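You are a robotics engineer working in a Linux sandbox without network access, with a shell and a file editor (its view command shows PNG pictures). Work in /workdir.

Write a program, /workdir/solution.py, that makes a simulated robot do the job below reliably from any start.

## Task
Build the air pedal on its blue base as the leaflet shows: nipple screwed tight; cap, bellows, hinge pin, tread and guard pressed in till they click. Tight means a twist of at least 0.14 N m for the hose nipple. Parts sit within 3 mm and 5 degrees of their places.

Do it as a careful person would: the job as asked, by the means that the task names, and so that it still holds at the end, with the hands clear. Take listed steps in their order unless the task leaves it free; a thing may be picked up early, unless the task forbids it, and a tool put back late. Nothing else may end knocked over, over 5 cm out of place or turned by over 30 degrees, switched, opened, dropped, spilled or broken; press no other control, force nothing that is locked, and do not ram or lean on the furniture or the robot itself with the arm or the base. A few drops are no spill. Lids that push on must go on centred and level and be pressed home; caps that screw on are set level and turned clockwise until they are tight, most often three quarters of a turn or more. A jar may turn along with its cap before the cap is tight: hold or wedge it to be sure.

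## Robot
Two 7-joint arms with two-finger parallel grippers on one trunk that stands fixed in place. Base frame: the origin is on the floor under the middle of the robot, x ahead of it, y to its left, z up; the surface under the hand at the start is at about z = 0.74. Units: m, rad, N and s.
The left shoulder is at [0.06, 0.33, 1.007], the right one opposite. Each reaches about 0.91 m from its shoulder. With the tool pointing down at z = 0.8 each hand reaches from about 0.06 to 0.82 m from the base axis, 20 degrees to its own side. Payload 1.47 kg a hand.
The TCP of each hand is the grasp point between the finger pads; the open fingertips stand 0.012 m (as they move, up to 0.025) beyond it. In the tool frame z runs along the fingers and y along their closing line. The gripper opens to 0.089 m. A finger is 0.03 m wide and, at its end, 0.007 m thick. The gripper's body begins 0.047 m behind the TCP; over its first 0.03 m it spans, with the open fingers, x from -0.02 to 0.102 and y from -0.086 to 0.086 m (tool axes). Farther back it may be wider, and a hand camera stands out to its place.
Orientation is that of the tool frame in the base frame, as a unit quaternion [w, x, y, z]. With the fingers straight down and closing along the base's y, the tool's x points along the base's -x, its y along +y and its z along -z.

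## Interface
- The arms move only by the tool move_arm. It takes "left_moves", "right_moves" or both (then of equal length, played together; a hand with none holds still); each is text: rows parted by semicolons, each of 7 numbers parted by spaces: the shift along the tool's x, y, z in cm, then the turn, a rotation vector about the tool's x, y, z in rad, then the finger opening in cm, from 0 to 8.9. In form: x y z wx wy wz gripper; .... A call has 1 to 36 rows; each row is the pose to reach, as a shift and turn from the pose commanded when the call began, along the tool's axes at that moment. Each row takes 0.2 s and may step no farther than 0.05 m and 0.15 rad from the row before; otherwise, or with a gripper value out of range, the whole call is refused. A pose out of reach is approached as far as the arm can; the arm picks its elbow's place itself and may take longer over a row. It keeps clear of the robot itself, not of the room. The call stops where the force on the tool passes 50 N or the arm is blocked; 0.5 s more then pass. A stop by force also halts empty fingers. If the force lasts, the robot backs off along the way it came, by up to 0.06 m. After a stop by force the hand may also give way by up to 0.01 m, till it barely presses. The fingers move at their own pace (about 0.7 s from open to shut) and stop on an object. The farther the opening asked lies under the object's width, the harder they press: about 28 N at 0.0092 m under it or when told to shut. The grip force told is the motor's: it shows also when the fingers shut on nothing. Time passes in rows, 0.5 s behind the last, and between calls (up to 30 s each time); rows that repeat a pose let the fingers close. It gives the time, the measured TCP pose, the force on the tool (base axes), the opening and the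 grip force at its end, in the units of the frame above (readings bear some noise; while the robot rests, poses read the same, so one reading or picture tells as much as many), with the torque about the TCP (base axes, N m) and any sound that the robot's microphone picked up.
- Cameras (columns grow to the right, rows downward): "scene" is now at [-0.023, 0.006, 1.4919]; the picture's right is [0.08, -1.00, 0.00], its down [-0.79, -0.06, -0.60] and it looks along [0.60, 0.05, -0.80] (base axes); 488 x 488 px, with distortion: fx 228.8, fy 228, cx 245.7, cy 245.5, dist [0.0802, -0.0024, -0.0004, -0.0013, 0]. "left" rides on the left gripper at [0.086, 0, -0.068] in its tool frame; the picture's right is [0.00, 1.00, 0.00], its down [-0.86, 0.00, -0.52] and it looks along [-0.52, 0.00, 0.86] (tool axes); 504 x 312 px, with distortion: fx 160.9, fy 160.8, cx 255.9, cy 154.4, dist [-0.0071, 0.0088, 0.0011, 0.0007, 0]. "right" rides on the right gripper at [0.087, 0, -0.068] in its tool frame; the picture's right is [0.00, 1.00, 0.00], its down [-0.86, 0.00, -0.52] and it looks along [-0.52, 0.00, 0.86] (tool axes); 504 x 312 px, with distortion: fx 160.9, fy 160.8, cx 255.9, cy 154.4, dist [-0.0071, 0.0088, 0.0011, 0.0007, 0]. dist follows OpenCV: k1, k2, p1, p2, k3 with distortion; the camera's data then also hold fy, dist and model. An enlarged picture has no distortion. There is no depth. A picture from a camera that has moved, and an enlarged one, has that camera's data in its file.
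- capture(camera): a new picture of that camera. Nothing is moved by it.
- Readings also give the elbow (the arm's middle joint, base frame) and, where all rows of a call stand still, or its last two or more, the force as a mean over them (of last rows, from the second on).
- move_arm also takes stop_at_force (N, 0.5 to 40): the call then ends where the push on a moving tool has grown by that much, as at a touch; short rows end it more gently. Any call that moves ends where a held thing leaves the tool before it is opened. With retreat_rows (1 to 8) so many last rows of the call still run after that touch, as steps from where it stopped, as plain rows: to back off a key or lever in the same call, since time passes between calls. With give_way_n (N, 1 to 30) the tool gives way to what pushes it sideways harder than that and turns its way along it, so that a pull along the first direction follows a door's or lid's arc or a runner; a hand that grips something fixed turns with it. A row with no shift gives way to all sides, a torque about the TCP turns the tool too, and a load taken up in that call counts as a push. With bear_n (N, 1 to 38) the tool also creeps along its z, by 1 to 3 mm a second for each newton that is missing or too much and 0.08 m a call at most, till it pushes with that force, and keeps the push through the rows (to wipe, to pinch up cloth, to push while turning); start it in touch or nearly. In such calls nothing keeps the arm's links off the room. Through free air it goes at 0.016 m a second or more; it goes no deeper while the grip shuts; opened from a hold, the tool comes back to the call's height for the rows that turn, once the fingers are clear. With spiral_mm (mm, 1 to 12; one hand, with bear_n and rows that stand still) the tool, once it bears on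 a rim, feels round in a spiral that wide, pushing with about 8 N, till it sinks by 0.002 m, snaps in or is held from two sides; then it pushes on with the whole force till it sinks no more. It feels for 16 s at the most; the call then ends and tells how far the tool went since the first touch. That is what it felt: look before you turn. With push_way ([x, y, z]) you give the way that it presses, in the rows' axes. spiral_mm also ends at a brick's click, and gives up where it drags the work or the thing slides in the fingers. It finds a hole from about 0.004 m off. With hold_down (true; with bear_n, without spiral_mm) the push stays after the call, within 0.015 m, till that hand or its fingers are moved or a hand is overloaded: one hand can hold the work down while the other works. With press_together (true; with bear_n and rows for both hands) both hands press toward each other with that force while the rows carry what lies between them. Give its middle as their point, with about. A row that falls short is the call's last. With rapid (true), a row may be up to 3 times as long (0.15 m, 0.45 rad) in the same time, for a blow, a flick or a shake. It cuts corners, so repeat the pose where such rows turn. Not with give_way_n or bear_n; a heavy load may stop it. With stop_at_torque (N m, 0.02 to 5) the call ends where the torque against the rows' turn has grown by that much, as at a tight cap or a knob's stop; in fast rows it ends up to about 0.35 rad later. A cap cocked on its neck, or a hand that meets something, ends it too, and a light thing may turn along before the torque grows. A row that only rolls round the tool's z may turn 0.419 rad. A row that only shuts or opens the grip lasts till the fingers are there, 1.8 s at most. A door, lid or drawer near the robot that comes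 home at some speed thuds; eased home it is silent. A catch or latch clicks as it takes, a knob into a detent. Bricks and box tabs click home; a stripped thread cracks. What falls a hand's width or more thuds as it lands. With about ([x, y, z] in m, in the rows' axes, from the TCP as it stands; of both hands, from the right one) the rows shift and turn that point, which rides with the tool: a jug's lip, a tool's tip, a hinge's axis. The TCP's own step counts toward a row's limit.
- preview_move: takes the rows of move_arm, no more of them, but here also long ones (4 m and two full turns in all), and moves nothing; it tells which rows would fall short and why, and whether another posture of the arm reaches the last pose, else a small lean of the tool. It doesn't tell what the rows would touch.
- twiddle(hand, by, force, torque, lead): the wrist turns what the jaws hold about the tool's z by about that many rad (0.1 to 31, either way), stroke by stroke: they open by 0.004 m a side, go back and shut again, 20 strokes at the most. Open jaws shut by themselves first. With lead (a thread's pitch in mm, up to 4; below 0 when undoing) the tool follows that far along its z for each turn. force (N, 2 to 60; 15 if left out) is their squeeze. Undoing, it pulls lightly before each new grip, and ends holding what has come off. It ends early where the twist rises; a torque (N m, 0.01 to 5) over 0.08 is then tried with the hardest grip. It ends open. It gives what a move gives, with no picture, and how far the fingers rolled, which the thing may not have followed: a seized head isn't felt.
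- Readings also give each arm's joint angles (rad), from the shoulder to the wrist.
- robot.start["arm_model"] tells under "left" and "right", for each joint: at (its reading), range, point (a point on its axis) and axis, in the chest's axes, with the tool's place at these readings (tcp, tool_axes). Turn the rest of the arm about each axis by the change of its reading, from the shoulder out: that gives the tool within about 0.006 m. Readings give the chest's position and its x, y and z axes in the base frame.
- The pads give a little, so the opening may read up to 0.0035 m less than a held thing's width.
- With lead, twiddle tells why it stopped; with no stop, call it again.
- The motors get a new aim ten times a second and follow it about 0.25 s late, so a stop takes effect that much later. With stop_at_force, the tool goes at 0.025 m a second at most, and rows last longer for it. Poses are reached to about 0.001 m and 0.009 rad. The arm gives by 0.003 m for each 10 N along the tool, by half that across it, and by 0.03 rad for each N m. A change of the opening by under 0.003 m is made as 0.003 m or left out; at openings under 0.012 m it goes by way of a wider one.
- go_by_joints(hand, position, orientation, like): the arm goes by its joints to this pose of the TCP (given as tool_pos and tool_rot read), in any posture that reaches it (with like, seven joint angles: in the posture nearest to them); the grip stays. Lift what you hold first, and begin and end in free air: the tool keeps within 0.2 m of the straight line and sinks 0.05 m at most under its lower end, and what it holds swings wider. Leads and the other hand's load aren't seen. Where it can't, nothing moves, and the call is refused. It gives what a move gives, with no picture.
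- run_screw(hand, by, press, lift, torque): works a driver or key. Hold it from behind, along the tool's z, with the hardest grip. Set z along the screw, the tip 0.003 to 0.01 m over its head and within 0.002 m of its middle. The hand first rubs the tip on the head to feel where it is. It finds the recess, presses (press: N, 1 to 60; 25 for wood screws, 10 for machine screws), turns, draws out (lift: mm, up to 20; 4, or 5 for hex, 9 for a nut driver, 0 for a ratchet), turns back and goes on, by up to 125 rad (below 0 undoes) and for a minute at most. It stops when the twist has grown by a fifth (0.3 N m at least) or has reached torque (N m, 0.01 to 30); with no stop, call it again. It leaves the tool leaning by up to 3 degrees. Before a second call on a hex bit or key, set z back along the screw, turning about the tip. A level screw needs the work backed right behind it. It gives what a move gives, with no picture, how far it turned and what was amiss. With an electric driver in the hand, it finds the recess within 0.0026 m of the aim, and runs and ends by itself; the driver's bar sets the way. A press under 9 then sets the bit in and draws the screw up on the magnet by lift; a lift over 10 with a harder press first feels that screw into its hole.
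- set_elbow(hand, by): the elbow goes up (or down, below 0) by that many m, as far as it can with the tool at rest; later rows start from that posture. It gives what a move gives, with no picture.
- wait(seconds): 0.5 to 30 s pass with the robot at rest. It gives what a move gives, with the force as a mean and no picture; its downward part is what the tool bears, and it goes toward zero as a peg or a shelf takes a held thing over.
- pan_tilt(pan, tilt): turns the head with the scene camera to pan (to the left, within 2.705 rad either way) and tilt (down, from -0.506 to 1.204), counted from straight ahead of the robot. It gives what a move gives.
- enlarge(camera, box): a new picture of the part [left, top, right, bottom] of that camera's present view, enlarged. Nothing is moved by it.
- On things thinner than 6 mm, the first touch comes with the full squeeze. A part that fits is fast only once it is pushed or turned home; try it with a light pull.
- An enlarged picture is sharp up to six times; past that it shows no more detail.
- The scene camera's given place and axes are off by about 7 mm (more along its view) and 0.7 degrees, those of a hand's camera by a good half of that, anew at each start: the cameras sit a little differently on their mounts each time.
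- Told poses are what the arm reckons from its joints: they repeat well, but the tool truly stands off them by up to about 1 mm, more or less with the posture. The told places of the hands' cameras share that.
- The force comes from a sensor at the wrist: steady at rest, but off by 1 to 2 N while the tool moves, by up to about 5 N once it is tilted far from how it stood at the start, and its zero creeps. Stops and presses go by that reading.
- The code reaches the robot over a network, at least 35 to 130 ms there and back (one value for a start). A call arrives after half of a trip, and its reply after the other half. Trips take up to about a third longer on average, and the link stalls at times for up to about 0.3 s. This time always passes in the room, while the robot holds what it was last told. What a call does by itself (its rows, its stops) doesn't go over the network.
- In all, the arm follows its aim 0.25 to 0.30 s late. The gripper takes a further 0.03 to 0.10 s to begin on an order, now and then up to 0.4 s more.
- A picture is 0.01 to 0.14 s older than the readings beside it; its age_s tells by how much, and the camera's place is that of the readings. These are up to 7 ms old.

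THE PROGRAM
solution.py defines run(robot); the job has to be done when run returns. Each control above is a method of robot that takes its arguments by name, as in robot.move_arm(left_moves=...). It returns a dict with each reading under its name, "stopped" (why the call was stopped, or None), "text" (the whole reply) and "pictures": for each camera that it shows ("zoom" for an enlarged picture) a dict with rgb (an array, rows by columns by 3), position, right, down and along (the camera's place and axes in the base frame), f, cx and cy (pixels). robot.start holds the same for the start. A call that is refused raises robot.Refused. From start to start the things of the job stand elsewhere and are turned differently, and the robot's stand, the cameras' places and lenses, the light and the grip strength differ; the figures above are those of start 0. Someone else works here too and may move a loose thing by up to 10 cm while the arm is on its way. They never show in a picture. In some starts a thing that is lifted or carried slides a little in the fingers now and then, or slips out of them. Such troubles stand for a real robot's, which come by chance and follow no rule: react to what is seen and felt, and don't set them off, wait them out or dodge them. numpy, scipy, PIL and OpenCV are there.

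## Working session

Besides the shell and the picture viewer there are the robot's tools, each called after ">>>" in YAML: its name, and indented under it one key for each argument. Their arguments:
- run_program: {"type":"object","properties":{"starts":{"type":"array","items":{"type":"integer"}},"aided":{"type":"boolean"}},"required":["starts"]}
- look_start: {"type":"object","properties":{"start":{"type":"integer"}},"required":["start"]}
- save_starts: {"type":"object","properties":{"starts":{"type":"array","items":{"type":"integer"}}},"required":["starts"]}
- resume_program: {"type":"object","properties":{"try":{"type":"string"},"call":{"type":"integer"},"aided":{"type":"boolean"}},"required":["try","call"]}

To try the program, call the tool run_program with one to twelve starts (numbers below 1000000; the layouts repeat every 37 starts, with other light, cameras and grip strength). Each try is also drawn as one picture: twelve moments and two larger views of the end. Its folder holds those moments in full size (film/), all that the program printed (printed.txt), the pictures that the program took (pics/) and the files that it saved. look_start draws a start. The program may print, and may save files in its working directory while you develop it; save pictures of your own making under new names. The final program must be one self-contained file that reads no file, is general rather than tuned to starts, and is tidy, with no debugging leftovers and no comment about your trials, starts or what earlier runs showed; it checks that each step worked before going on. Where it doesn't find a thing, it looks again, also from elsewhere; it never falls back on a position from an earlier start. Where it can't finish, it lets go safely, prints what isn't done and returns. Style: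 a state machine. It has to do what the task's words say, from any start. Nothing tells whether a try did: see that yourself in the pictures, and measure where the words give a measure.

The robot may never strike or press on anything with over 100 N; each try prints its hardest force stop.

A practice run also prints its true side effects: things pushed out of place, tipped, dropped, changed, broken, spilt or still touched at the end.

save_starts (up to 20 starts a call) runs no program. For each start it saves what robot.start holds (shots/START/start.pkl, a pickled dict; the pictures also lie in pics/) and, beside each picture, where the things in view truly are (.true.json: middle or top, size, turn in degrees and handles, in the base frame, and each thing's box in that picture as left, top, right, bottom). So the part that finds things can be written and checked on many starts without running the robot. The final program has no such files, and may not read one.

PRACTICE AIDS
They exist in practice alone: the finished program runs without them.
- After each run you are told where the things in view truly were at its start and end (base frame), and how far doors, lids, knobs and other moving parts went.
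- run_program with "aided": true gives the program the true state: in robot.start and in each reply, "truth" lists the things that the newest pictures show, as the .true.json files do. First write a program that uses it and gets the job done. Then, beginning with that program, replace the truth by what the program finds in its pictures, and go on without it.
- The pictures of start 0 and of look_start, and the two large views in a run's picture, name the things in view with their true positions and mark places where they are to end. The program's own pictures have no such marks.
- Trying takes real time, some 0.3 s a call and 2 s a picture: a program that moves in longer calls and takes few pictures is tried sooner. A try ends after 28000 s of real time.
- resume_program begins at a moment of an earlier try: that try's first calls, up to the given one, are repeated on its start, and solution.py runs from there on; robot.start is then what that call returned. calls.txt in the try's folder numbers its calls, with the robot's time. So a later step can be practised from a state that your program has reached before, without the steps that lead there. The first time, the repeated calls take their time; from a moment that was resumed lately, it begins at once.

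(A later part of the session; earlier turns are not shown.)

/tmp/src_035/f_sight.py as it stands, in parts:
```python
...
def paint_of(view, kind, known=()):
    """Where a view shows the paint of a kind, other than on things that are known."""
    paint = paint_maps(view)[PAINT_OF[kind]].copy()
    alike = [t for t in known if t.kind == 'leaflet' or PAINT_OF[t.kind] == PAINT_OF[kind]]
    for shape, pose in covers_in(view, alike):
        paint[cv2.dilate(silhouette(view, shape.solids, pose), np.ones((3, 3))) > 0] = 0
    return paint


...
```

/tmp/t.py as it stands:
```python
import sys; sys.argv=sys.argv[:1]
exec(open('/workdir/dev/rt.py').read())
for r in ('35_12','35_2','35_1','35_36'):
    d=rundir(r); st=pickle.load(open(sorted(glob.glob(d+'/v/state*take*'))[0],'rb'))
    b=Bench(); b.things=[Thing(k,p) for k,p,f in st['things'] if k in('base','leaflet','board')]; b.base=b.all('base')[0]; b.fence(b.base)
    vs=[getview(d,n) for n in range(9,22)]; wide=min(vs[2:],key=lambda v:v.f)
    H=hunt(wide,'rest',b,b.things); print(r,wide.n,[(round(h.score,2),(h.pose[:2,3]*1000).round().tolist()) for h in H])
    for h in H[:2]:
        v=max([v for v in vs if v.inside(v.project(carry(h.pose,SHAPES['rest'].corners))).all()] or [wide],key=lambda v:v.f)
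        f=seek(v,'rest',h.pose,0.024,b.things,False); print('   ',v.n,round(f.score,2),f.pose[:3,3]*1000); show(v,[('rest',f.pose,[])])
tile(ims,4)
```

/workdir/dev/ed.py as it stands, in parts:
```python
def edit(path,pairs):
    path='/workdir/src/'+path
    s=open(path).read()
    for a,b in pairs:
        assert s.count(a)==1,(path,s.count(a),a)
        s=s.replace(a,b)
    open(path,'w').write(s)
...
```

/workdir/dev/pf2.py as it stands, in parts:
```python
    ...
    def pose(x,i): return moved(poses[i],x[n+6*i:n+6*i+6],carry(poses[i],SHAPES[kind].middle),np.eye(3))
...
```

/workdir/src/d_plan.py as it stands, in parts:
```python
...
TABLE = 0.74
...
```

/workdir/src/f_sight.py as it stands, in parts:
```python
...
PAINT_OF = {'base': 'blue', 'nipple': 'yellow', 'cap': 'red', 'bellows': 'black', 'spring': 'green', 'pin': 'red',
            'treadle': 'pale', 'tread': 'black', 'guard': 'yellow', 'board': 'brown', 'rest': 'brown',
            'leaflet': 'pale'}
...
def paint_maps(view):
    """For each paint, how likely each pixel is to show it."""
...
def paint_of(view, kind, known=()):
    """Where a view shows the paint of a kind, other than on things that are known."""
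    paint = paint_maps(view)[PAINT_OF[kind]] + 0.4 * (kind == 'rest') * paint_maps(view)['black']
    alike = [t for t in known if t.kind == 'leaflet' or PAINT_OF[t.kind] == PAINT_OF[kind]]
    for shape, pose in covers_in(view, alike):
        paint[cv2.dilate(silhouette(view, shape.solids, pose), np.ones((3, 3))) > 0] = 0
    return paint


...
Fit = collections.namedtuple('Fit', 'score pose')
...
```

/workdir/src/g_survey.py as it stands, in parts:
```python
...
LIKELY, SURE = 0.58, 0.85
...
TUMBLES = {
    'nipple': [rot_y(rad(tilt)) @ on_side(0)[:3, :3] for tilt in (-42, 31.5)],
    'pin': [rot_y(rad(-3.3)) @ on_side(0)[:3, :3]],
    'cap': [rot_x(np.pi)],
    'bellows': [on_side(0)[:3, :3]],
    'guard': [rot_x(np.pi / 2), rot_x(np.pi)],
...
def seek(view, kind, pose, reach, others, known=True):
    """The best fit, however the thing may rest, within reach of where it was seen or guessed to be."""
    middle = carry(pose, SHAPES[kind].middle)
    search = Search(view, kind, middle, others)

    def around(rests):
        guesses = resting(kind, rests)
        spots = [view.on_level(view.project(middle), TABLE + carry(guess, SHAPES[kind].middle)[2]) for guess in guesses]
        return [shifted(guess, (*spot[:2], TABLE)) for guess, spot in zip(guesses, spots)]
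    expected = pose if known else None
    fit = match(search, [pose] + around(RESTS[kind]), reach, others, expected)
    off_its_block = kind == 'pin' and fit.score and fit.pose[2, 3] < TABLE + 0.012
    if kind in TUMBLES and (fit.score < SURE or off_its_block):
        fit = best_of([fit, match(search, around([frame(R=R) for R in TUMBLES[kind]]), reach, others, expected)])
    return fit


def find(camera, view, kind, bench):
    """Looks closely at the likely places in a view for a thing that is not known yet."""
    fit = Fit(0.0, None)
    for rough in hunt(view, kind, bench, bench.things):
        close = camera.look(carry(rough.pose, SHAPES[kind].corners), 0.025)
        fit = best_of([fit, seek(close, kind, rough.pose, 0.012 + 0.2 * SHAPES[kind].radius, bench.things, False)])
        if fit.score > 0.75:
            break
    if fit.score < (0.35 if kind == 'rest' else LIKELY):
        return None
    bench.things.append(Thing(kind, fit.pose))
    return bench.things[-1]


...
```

```bash
cd /workdir && python3 - <<'E'
import sys; sys.path.insert(0,'dev')
from ed import *
edit('src/f_sight.py',[("paint = paint_maps(view)[PAINT_OF[kind]] + 0.4 * (kind == 'rest') * paint_maps(view)['black']","paint = paint_maps(view)[PAINT_OF[kind]].copy()")])
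E
cat dev/rt.py; bash dev/mk.sh dev/z_debug.py; python3 /tmp/t.py
```

```text
# replays saved views: rt.py seek KIND | load | base
import sys; A=sys.argv[1:]; sys.argv=sys.argv[:1]
exec(open('/workdir/dev/ov.py').read())
import re,types
np.set_printoptions(precision=1,suppress=True)
def records(pattern,runs='035'):
    for d in sorted(glob.glob('/workdir/runs/%s_*'%runs)):
        tr=[]; fresh=False; allt={}
        for l in open(d+'/log.txt'):
            m=re.match(r'\s+~ true (\w+) \[(.*?)\] yaw (\S+) tilt (\S+)',l)
            if m:
                if not fresh: tr=[]
                fresh=True; tr.append((m.group(1),np.array(m.group(2).split(),float),float(m.group(3)),float(m.group(4))))
            elif not l.startswith('     '): fresh=False
            m=re.match(pattern,l)
            if m:
                try: v=getview(d,int(m.group(1)))
                except Exception: continue
                yield d.split('start')[1],v,m,tr
def things(others): return [Thing(*o) for o in others]
def off(kind,pose,tr):
    c=[t for t in tr if t[0]==kind]
    if not c or pose is None: return ''
    mid=carry(pose,{'tread':(0,0,0.0065),'base':(0,0,0.023)}.get(kind,SHAPES[kind].middle))*1000
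    t=min(c,key=lambda t:np.linalg.norm(t[1]-mid)); return '%s tilt %.0f/%.0f'%(mid-t[1],np.degrees(np.arccos(pose[2,2])),t[3])
ims=[]
def show(v,items):
    v.drawn=[('',k,p,o) for k,p,o in items if p is not None]; ims.append(drawn(v,0.7))
if A and A[0]=='seek':
    seen=collections.Counter()
    for s,v,m,tr in records(r'\s+seek v(\d+) (\w+) (%s) ([\d.]+)'%A[1],*A[2:]):
        seen[s]+=1
        if seen[s]>4: continue
        _,kind,pose,others=[x for x in v.drawn if x[0]=='seek'][0] if v.drawn else (0,0,None,0)
        if pose is None: continue
        t0=time.time(); f=seek(v,kind,pose,0.02,things(others),v.cam!='scene')
        if v.cam=='scene': tr=[]
        print(s,v.n,v.cam,'old %s new %.2f'%(m.group(4),f.score),'at',carry(f.pose,SHAPES[kind].middle)*1000,'turn %.0f'%np.degrees(apart(like(kind,f.pose,pose) if kind in SEAT_OF else f.pose,pose)[1]),'tilt %.0f'%np.degrees(np.arccos(f.pose[2,2])),'|',off(kind,pose,tr),'->',off(kind,f.pose,tr),'%.1fs'%(time.time()-t0),flush=True)
        show(v,[(kind,f.pose,others)])
    tile(ims[:24],5)
if A and A[0]=='load':
    for s,v,m,tr in records(r'\s+load v(\d+) (\w+) ([\d.]+)',*A[1:]):
        _,kind,pose,others=[x for x in v.drawn if x[0]=='load'][0]
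        if s=='21' and v.n>55: continue
        t=Thing(kind,pose); b=Bench(); b.things=things(others)+[t]
        arm=types.SimpleNamespace(load=t,pose=v.hand[0],opening=v.hand[1],first_hold=inv(pose)@v.hand[0],span={'bellows':0.044,'tread':0.048}.get(kind,v.hand[1]))
        sc=[]; R=refine
        def refine(*a,**k): f=R(*a,**k); sc.append(round(float(f.score),2)); return f
        fix_load(v,arm,b); refine=R
        d=np.linalg.norm(carry(pose,t.shape.corners)-carry(t.pose,t.shape.corners),axis=1).max()*1000
        if d>1.5 or max(sc)<0.5 and kind!='bellows':
            print(s,v.n,kind,m.group(3),sc,'moved %.1f'%d,off(kind,pose,tr),'->',off(kind,t.pose,tr),flush=True); show(v,[(kind,t.pose,others)])
    tile(ims[:24],4)
if A and A[0]=='base':
    E=[]
    for s,v,m,tr in records(r'\s+base v(\d+) (\w+) ',*A[1:]):
        _,kind,pose,others=[x for x in v.drawn if x[0]=='base'][0]
        if v.cam=='scene': start=levelled(pose); continue
        if s=='21' and v.n>55: continue
        b=Bench(); b.base=Thing('base',pose); b.things=things(others)+[b.base]
        for t in b.things[:-1]: t.fitted=np.linalg.norm(t.middle-b.base.middle)<0.1 and not any(x[0]=='load' and np.allclose(x[2],t.pose) for x in v.drawn)
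        b.move_base(start); sc=[]; R=refine
        def refine(*a,**k): f=R(*a,**k); sc.append(round(float(f.score),2)); return f
        try: trim_base(v,b)
        except Setback: print('SETBACK',s,v.n)
        refine=R
        t=[t for t in tr if t[0]=='base']
        if t:
            e=[(p[:2,3]*1000-t[0][1][:2]) for p in (start,pose,b.base.pose)]; E.append(e)
            if np.linalg.norm(e[2])>2 or not sc or sc[0]<0.5: print(s,v.n,sc,*e,flush=True)
    E=np.array(E); print(np.percentile(np.linalg.norm(E,axis=2),[50,90,99],axis=0).round(2).tolist())
35_12 12 [(0.49, [1005.0, 290.0]), (0.49, [508.0, 216.0]), (0.41, [872.0, -404.0])]
    14 0.37 [1008.1  291.2  739.9]
    15 0.35 [503.2 214.9 739.9]
35_2 12 [(0.48, [564.0, 137.0]), (0.43, [919.0, -458.0]), (0.31, [565.0, -32.0])]
    17 0.58 [566.4 138.9 740. ]
    15 0.28 [ 923.2 -460.2  740.1]
35_1 12 [(0.71, [489.0, 251.0]), (0.49, [957.0, 344.0]), (0.39, [819.0, -354.0]), (0.24, [448.0, -12.0])]
    17 0.79 [491.  252.1 740. ]
    15 0.35 [955.8 342.8 739.9]
35_36 12 [(0.43, [600.0, 251.0]), (0.42, [952.0, 243.0]), (0.39, [387.0, 168.0]), (0.38, [817.0, -353.0])]
    14 0.32 [598.  249.2 739.9]
    15 0.3 [955.7 240.1 740. ]Traceback (most recent call last):
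  File "<stdin>", line 3, in <module>
  File "/workdir/dev/ed.py", line 3, in edit
    s=open(path).read()
      ~~~~^^^^^^
FileNotFoundError: [Errno 2] No such file or directory: '/workdir/src/src/f_sight.py'
```

```bash
cd /workdir && cat dev/ed.py; python3 - <<'E'
import sys; sys.path.insert(0,'dev')
from ed import *
edit('f_sight.py',[("paint = paint_maps(view)[PAINT_OF[kind]] + 0.4 * (kind == 'rest') * paint_maps(view)['black']","paint = paint_maps(view)[PAINT_OF[kind]].copy()")])
E
bash dev/mk.sh dev/z_debug.py; python3 /tmp/t.py
```

```text
def edit(path,pairs):
    path='/workdir/src/'+path
    s=open(path).read()
    for a,b in pairs:
        assert s.count(a)==1,(path,s.count(a),a)
        s=s.replace(a,b)
    open(path,'w').write(s)
def span(path,a,b,new):
    path='/workdir/src/'+path
    s=open(path).read(); i=s.index(a); j=s.index(b,i) if b else len(s)
    open(path,'w').write(s[:i]+new+s[j:])
35_12 12 [(0.49, [1005.0, 289.0]), (0.43, [487.0, 209.0]), (0.42, [869.0, -409.0])]
    14 0.36 [1007.9  291.2  739.9]
    15 0.34 [486.1 210.7 740. ]
35_2 12 [(0.47, [565.0, 138.0]), (0.41, [917.0, -456.0])]
    17 0.57 [566.4 138.9 740.1]
    15 0.28 [ 923.7 -456.3  740.1]
35_1 12 [(0.72, [487.0, 251.0]), (0.49, [956.0, 343.0]), (0.49, [745.0, 376.0]), (0.33, [854.0, -368.0])]
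    17 0.8 [491.  252.1 740. ]
    15 0.35 [955.8 339.6 740. ]
35_36 12 [(0.46, [606.0, 195.0]), (0.42, [951.0, 243.0]), (0.42, [950.0, -339.0]), (0.39, [387.0, 168.0])]
    14 0.64 [604.8 197.8 740. ]
    15 0.3 [955.6 240.5 740.1]
```

View /tmp/m.png

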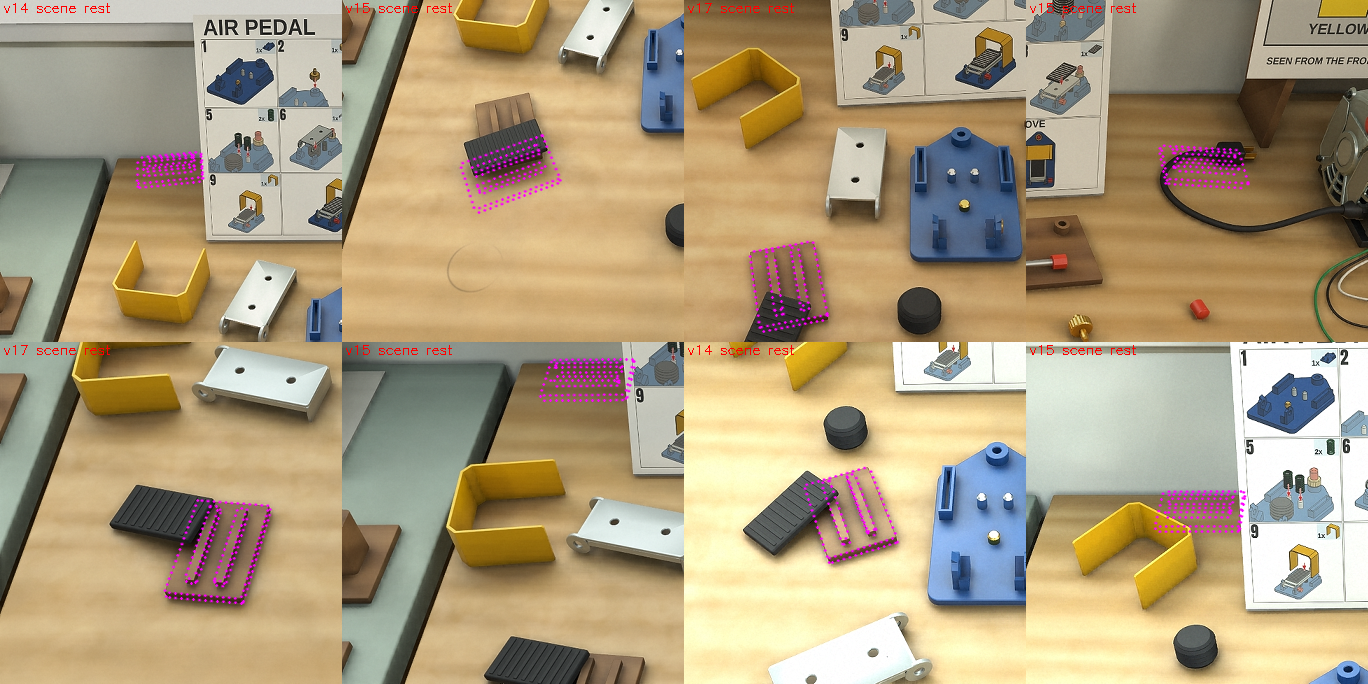

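```bash
cd /workdir && python3 - <<'E'
import sys; sys.path.insert(0,'dev')
from ed import *
edit('g_survey.py',[("0.35 if kind == 'rest' else LIKELY","0.45 if kind == 'rest' else LIKELY"),
("""    off_its_block = kind == 'pin' and fit.score and fit.pose[2, 3] < TABLE + 0.012
    if kind in TUMBLES and (fit.score < SURE or off_its_block):
""","""    doubtful = fit.score < SURE
    if kind == 'pin':
        doubtful = fit.score < LIKELY or fit.pose[2, 3] < TABLE + 0.012
    if kind in TUMBLES and doubtful:
""")])
E
bash dev/mk.sh dev/z_debug.py; time python3 dev/rt.py seek pin 2>&1 | tail -40
```

```text
1 19 scene old 0.93 new 0.94 at [ 586.2 -120.   755.2] turn 0 tilt 87 |  ->  1.0s
1 82 right old 0.90 new 0.90 at [ 586.8 -119.3  755. ] turn 0 tilt 87 | [ 0.8  0.7 -2. ] tilt 87/90 -> [ 0.8  0.7 -2. ] tilt 87/90 1.3s
1 88 scene old 0.83 new 0.83 at [ 420.  -239.5  746.2] turn 0 tilt 87 |  ->  1.5s
1 89 right old 0.92 new 0.91 at [ 419.3 -240.3  747.9] turn 0 tilt 90 | [-0.7  0.7  1.9] tilt 90/87 -> [-0.7  0.7  1.9] tilt 90/87 0.6s
10 19 scene old 0.83 new 0.83 at [ 726.1 -269.8  755.2] turn 2 tilt 87 |  ->  1.2s
10 76 right old 0.91 new 0.95 at [ 727.2 -269.   757. ] turn 1 tilt 90 | [-2.5 -0.  -0. ] tilt 90/90 -> [-1.8  0.   0. ] tilt 90/90 1.1s
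12 21 scene old 0.88 new 0.89 at [ 647.2 -229.9  757. ] turn 0 tilt 90 |  ->  1.0s
12 90 right old 0.98 new 0.99 at [ 644.7 -229.2  757. ] turn 0 tilt 90 | [ 0.6  1.8 -0. ] tilt 90/90 -> [ 0.7  1.8 -0. ] tilt 90/90 1.6s
16 19 scene old 0.96 new 0.94 at [ 662.1 -150.4  757. ] turn 0 tilt 90 |  ->  1.6s
16 82 right old 0.91 new 0.90 at [ 660.8 -150.5  756.8] turn 0 tilt 90 | [ 0.8  0.4 -0.1] tilt 90/90 -> [ 0.8  0.5 -0.2] tilt 90/90 1.7s
2 20 scene old 0.92 new 0.92 at [ 736.1 -200.   757. ] turn 0 tilt 90 |  ->  1.6s
2 89 right old 0.97 new 0.98 at [ 736.  -199.3  756.9] turn 0 tilt 90 | [ 1.   1.7 -0.1] tilt 90/90 -> [ 1.   1.7 -0.1] tilt 90/90 1.3s
21 19 scene old 0.94 new 0.94 at [ 590.7 -306.9  757. ] turn 0 tilt 90 |  ->  1.0s
3 19 scene old 0.91 new 0.91 at [ 652.7 -125.2  758.1] turn 0 tilt 90 |  ->  0.9s
3 81 right old 0.93 new 0.93 at [ 651.2 -124.5  758. ] turn 0 tilt 90 | [0.2 1.5 0.9] tilt 90/90 -> [0.2 1.5 1. ] tilt 90/90 1.0s
30 19 scene old 0.94 new 0.94 at [ 687.8 -239.7  757. ] turn 0 tilt 90 |  ->  1.0s
30 70 right old 1.03 new 1.04 at [ 684.1 -240.8  757. ] turn 0 tilt 90 | [ 0.1 -0.8 -0. ] tilt 90/90 -> [ 0.1 -0.8 -0. ] tilt 90/90 1.1s
33 19 scene old 0.94 new 0.95 at [ 612.8 -126.2  757. ] turn 1 tilt 90 |  ->  1.0s
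33 77 right old 0.97 new 0.98 at [ 611.7 -125.6  756.9] turn 0 tilt 90 | [-1.3 -0.7 -0. ] tilt 90/90 -> [-1.3 -0.6 -0.1] tilt 90/90 1.2s
36 22 scene old 0.95 new 0.93 at [ 616.5 -200.4  757. ] turn 4 tilt 90 |  ->  1.0s
36 74 right old 1.01 new 1.02 at [ 618.5 -199.8  757. ] turn 0 tilt 90 | [ 0.5  2.2 -0. ] tilt 90/90 -> [ 0.5  2.2 -0. ] tilt 90/90 1.1s
5 19 scene old 0.95 new 0.94 at [ 596.6 -287.2  757.1] turn 0 tilt 90 |  ->  0.9s
5 70 right old 1.01 new 1.01 at [ 592.9 -286.7  757.1] turn 0 tilt 90 | [-1.1  0.3  0.1] tilt 90/90 -> [-1.1  0.3  0.1] tilt 90/90 1.0s
8 19 scene old 0.93 new 0.92 at [ 706.8 -164.5  755.2] turn 0 tilt 87 |  ->  1.1s
8 70 right old 0.96 new 0.94 at [ 706.3 -162.7  757. ] turn 0 tilt 90 | [-1.5  0.3  0.1] tilt 90/90 -> [-1.7  0.3 -0. ] tilt 90/90 1.2s
real	0m30.245s
user	0m51.840s
sys	0m0.187s
```

```bash
cd /workdir && python3 - <<'E'
import sys; sys.path.insert(0,'dev')
from ed import *
edit('g_survey.py',[("""    doubtful = fit.score < SURE
    if kind == 'pin':
        doubtful = fit.score < LIKELY or fit.pose[2, 3] < TABLE + 0.012
    if kind in TUMBLES and doubtful:
""","""    if kind == 'pin' and fit.score > LIKELY:
        # It lies level on its board, and with its tip down on the table.
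        if fit.pose[2, 3] > TABLE + 0.012:
            return fit
        fit = Fit(LIKELY, fit.pose)
    if kind in TUMBLES and fit.score < SURE:
""")])
E
bash dev/mk.sh dev/z_debug.py; python3 dev/rt.py seek pin 2>&1 | head -5; cat dev/sv.py | head -40
```

```text
1 19 scene old 0.93 new 0.94 at [ 586.2 -120.   755.2] turn 0 tilt 87 |  ->  1.5s
1 82 right old 0.90 new 0.90 at [ 586.8 -119.3  755. ] turn 0 tilt 87 | [ 0.8  0.7 -2. ] tilt 87/90 -> [ 0.8  0.7 -2. ] tilt 87/90 1.6s
1 88 scene old 0.83 new 0.83 at [ 420.  -239.5  746.2] turn 0 tilt 87 |  ->  2.1s
1 89 right old 0.92 new 0.91 at [ 419.6 -240.6  746.1] turn 3 tilt 87 | [-0.7  0.7  1.9] tilt 90/87 -> [-0.4  0.4  0.1] tilt 87/87 0.8s
10 19 scene old 0.83 new 0.83 at [ 726.1 -269.8  755.2] turn 2 tilt 87 |  ->  1.6s
exec(open('/workdir/dev/ld.py').read())
D=dataset(); M=pickle.load(open('dev/mounts.pkl','rb')); ims=[]
class FakeCam(Camera):
    def __init__(s,d,mount):
        s.tiles=[View(l['data']) for l in d['log'][:3]]; w=dict(d['log'][0]['data']); w.update(f=228.8,cx=245,cy=245); s.whole=View(w); s.arm=None; s.mount=mount; s.name='scene'; s.robot=s; s.w=w; s.n=0
    def enlarge(s,camera,box):
        s.n+=1
        k=488/(box[2]-box[0]); w=dict(s.w); w.update(f=228.8*k,cx=(245-box[0])*k,cy=(245-box[1])*k); v=View(w)
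        g=np.stack(np.meshgrid(np.arange(488),np.arange(488)),-1); P=v.eye+v.rays(g); out=np.zeros((488,488,3),np.uint8)+120
        c=v.eye+v.rays([244,244])
        for t in sorted(s.tiles,key=lambda t:-np.abs(t.project(c)-244).max()):
            p=t.project(P).astype(np.float32); m=t.inside(p); im=cv2.remap(cv2.GaussianBlur(t.rgb,(0,0),max(0.01,0.4*t.f/v.f)),p[...,0],p[...,1],cv2.INTER_LINEAR); out[m]=im[m]
        w['rgb']=out; return {'pictures':{'zoom':w}}
_seek=seek; sc=[]
def seek(*a,**k):
    f=_seek(*a,**k); sc.append((a[1],f.score)); return f
def err(kind,pose,c):
    e=np.linalg.norm(c.middle-carry(pose,c.shape.middle))*1000
    a=min(np.degrees(apart(c.pose@tw,pose)[1]) for tw in (twins(kind) if kind in SEAT_OF else twins('tread')))
    if kind in ROUND: a=np.degrees(angle(c.pose[:3,2],pose[:3,2])); a=min(a,180-a) if kind=='spring' else a
    return e,a
if __name__=='__main__':
  for s in map(int,sys.argv[1:] or D):
    d=D[s]; items=d['items']+[t for l in d['log'] for t in (l['truth'] or [])]; T=true_things(d['items'])+true_things(items)
    b=Bench(); t0=time.time(); o=''; cam=FakeCam(d,M[s]['scene']); sv=Survey(cam,b); del sc[:]
    sv.landmarks(); sv.update()
    for kind in dict.fromkeys(('base',)+LOOSE):
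        o+=' '+kind[:4]+kind[6:7]+''.join(' %.2f'%x for k,x in sc if k==kind)
        if len(b.all(kind))<(('base',)+LOOSE).count(kind): o+=' NONE'
        for t in b.all(kind):
            c=min([q for q in T if q.kind==kind],key=lambda q:np.linalg.norm(q.middle-t.middle)); e,a=err(kind,t.pose,c)
            o+=('(%.0fmm %.0f°)'%(e,a) if e>4.5 or a>6 else '')+('' if lies_flat(kind,t.pose) else '[tilt %.0f]'%np.degrees(np.arccos(t.pose[2,2])))
    print(s,'%.0fs %d pics'%(time.time()-t0,cam.n),o,flush=True)
    ims+=[overlay(sv.wide(),[(t.shape,t.pose) for t in b.things],2,spacing=2)[150:850]]
  tile(ims[:6],2)
```

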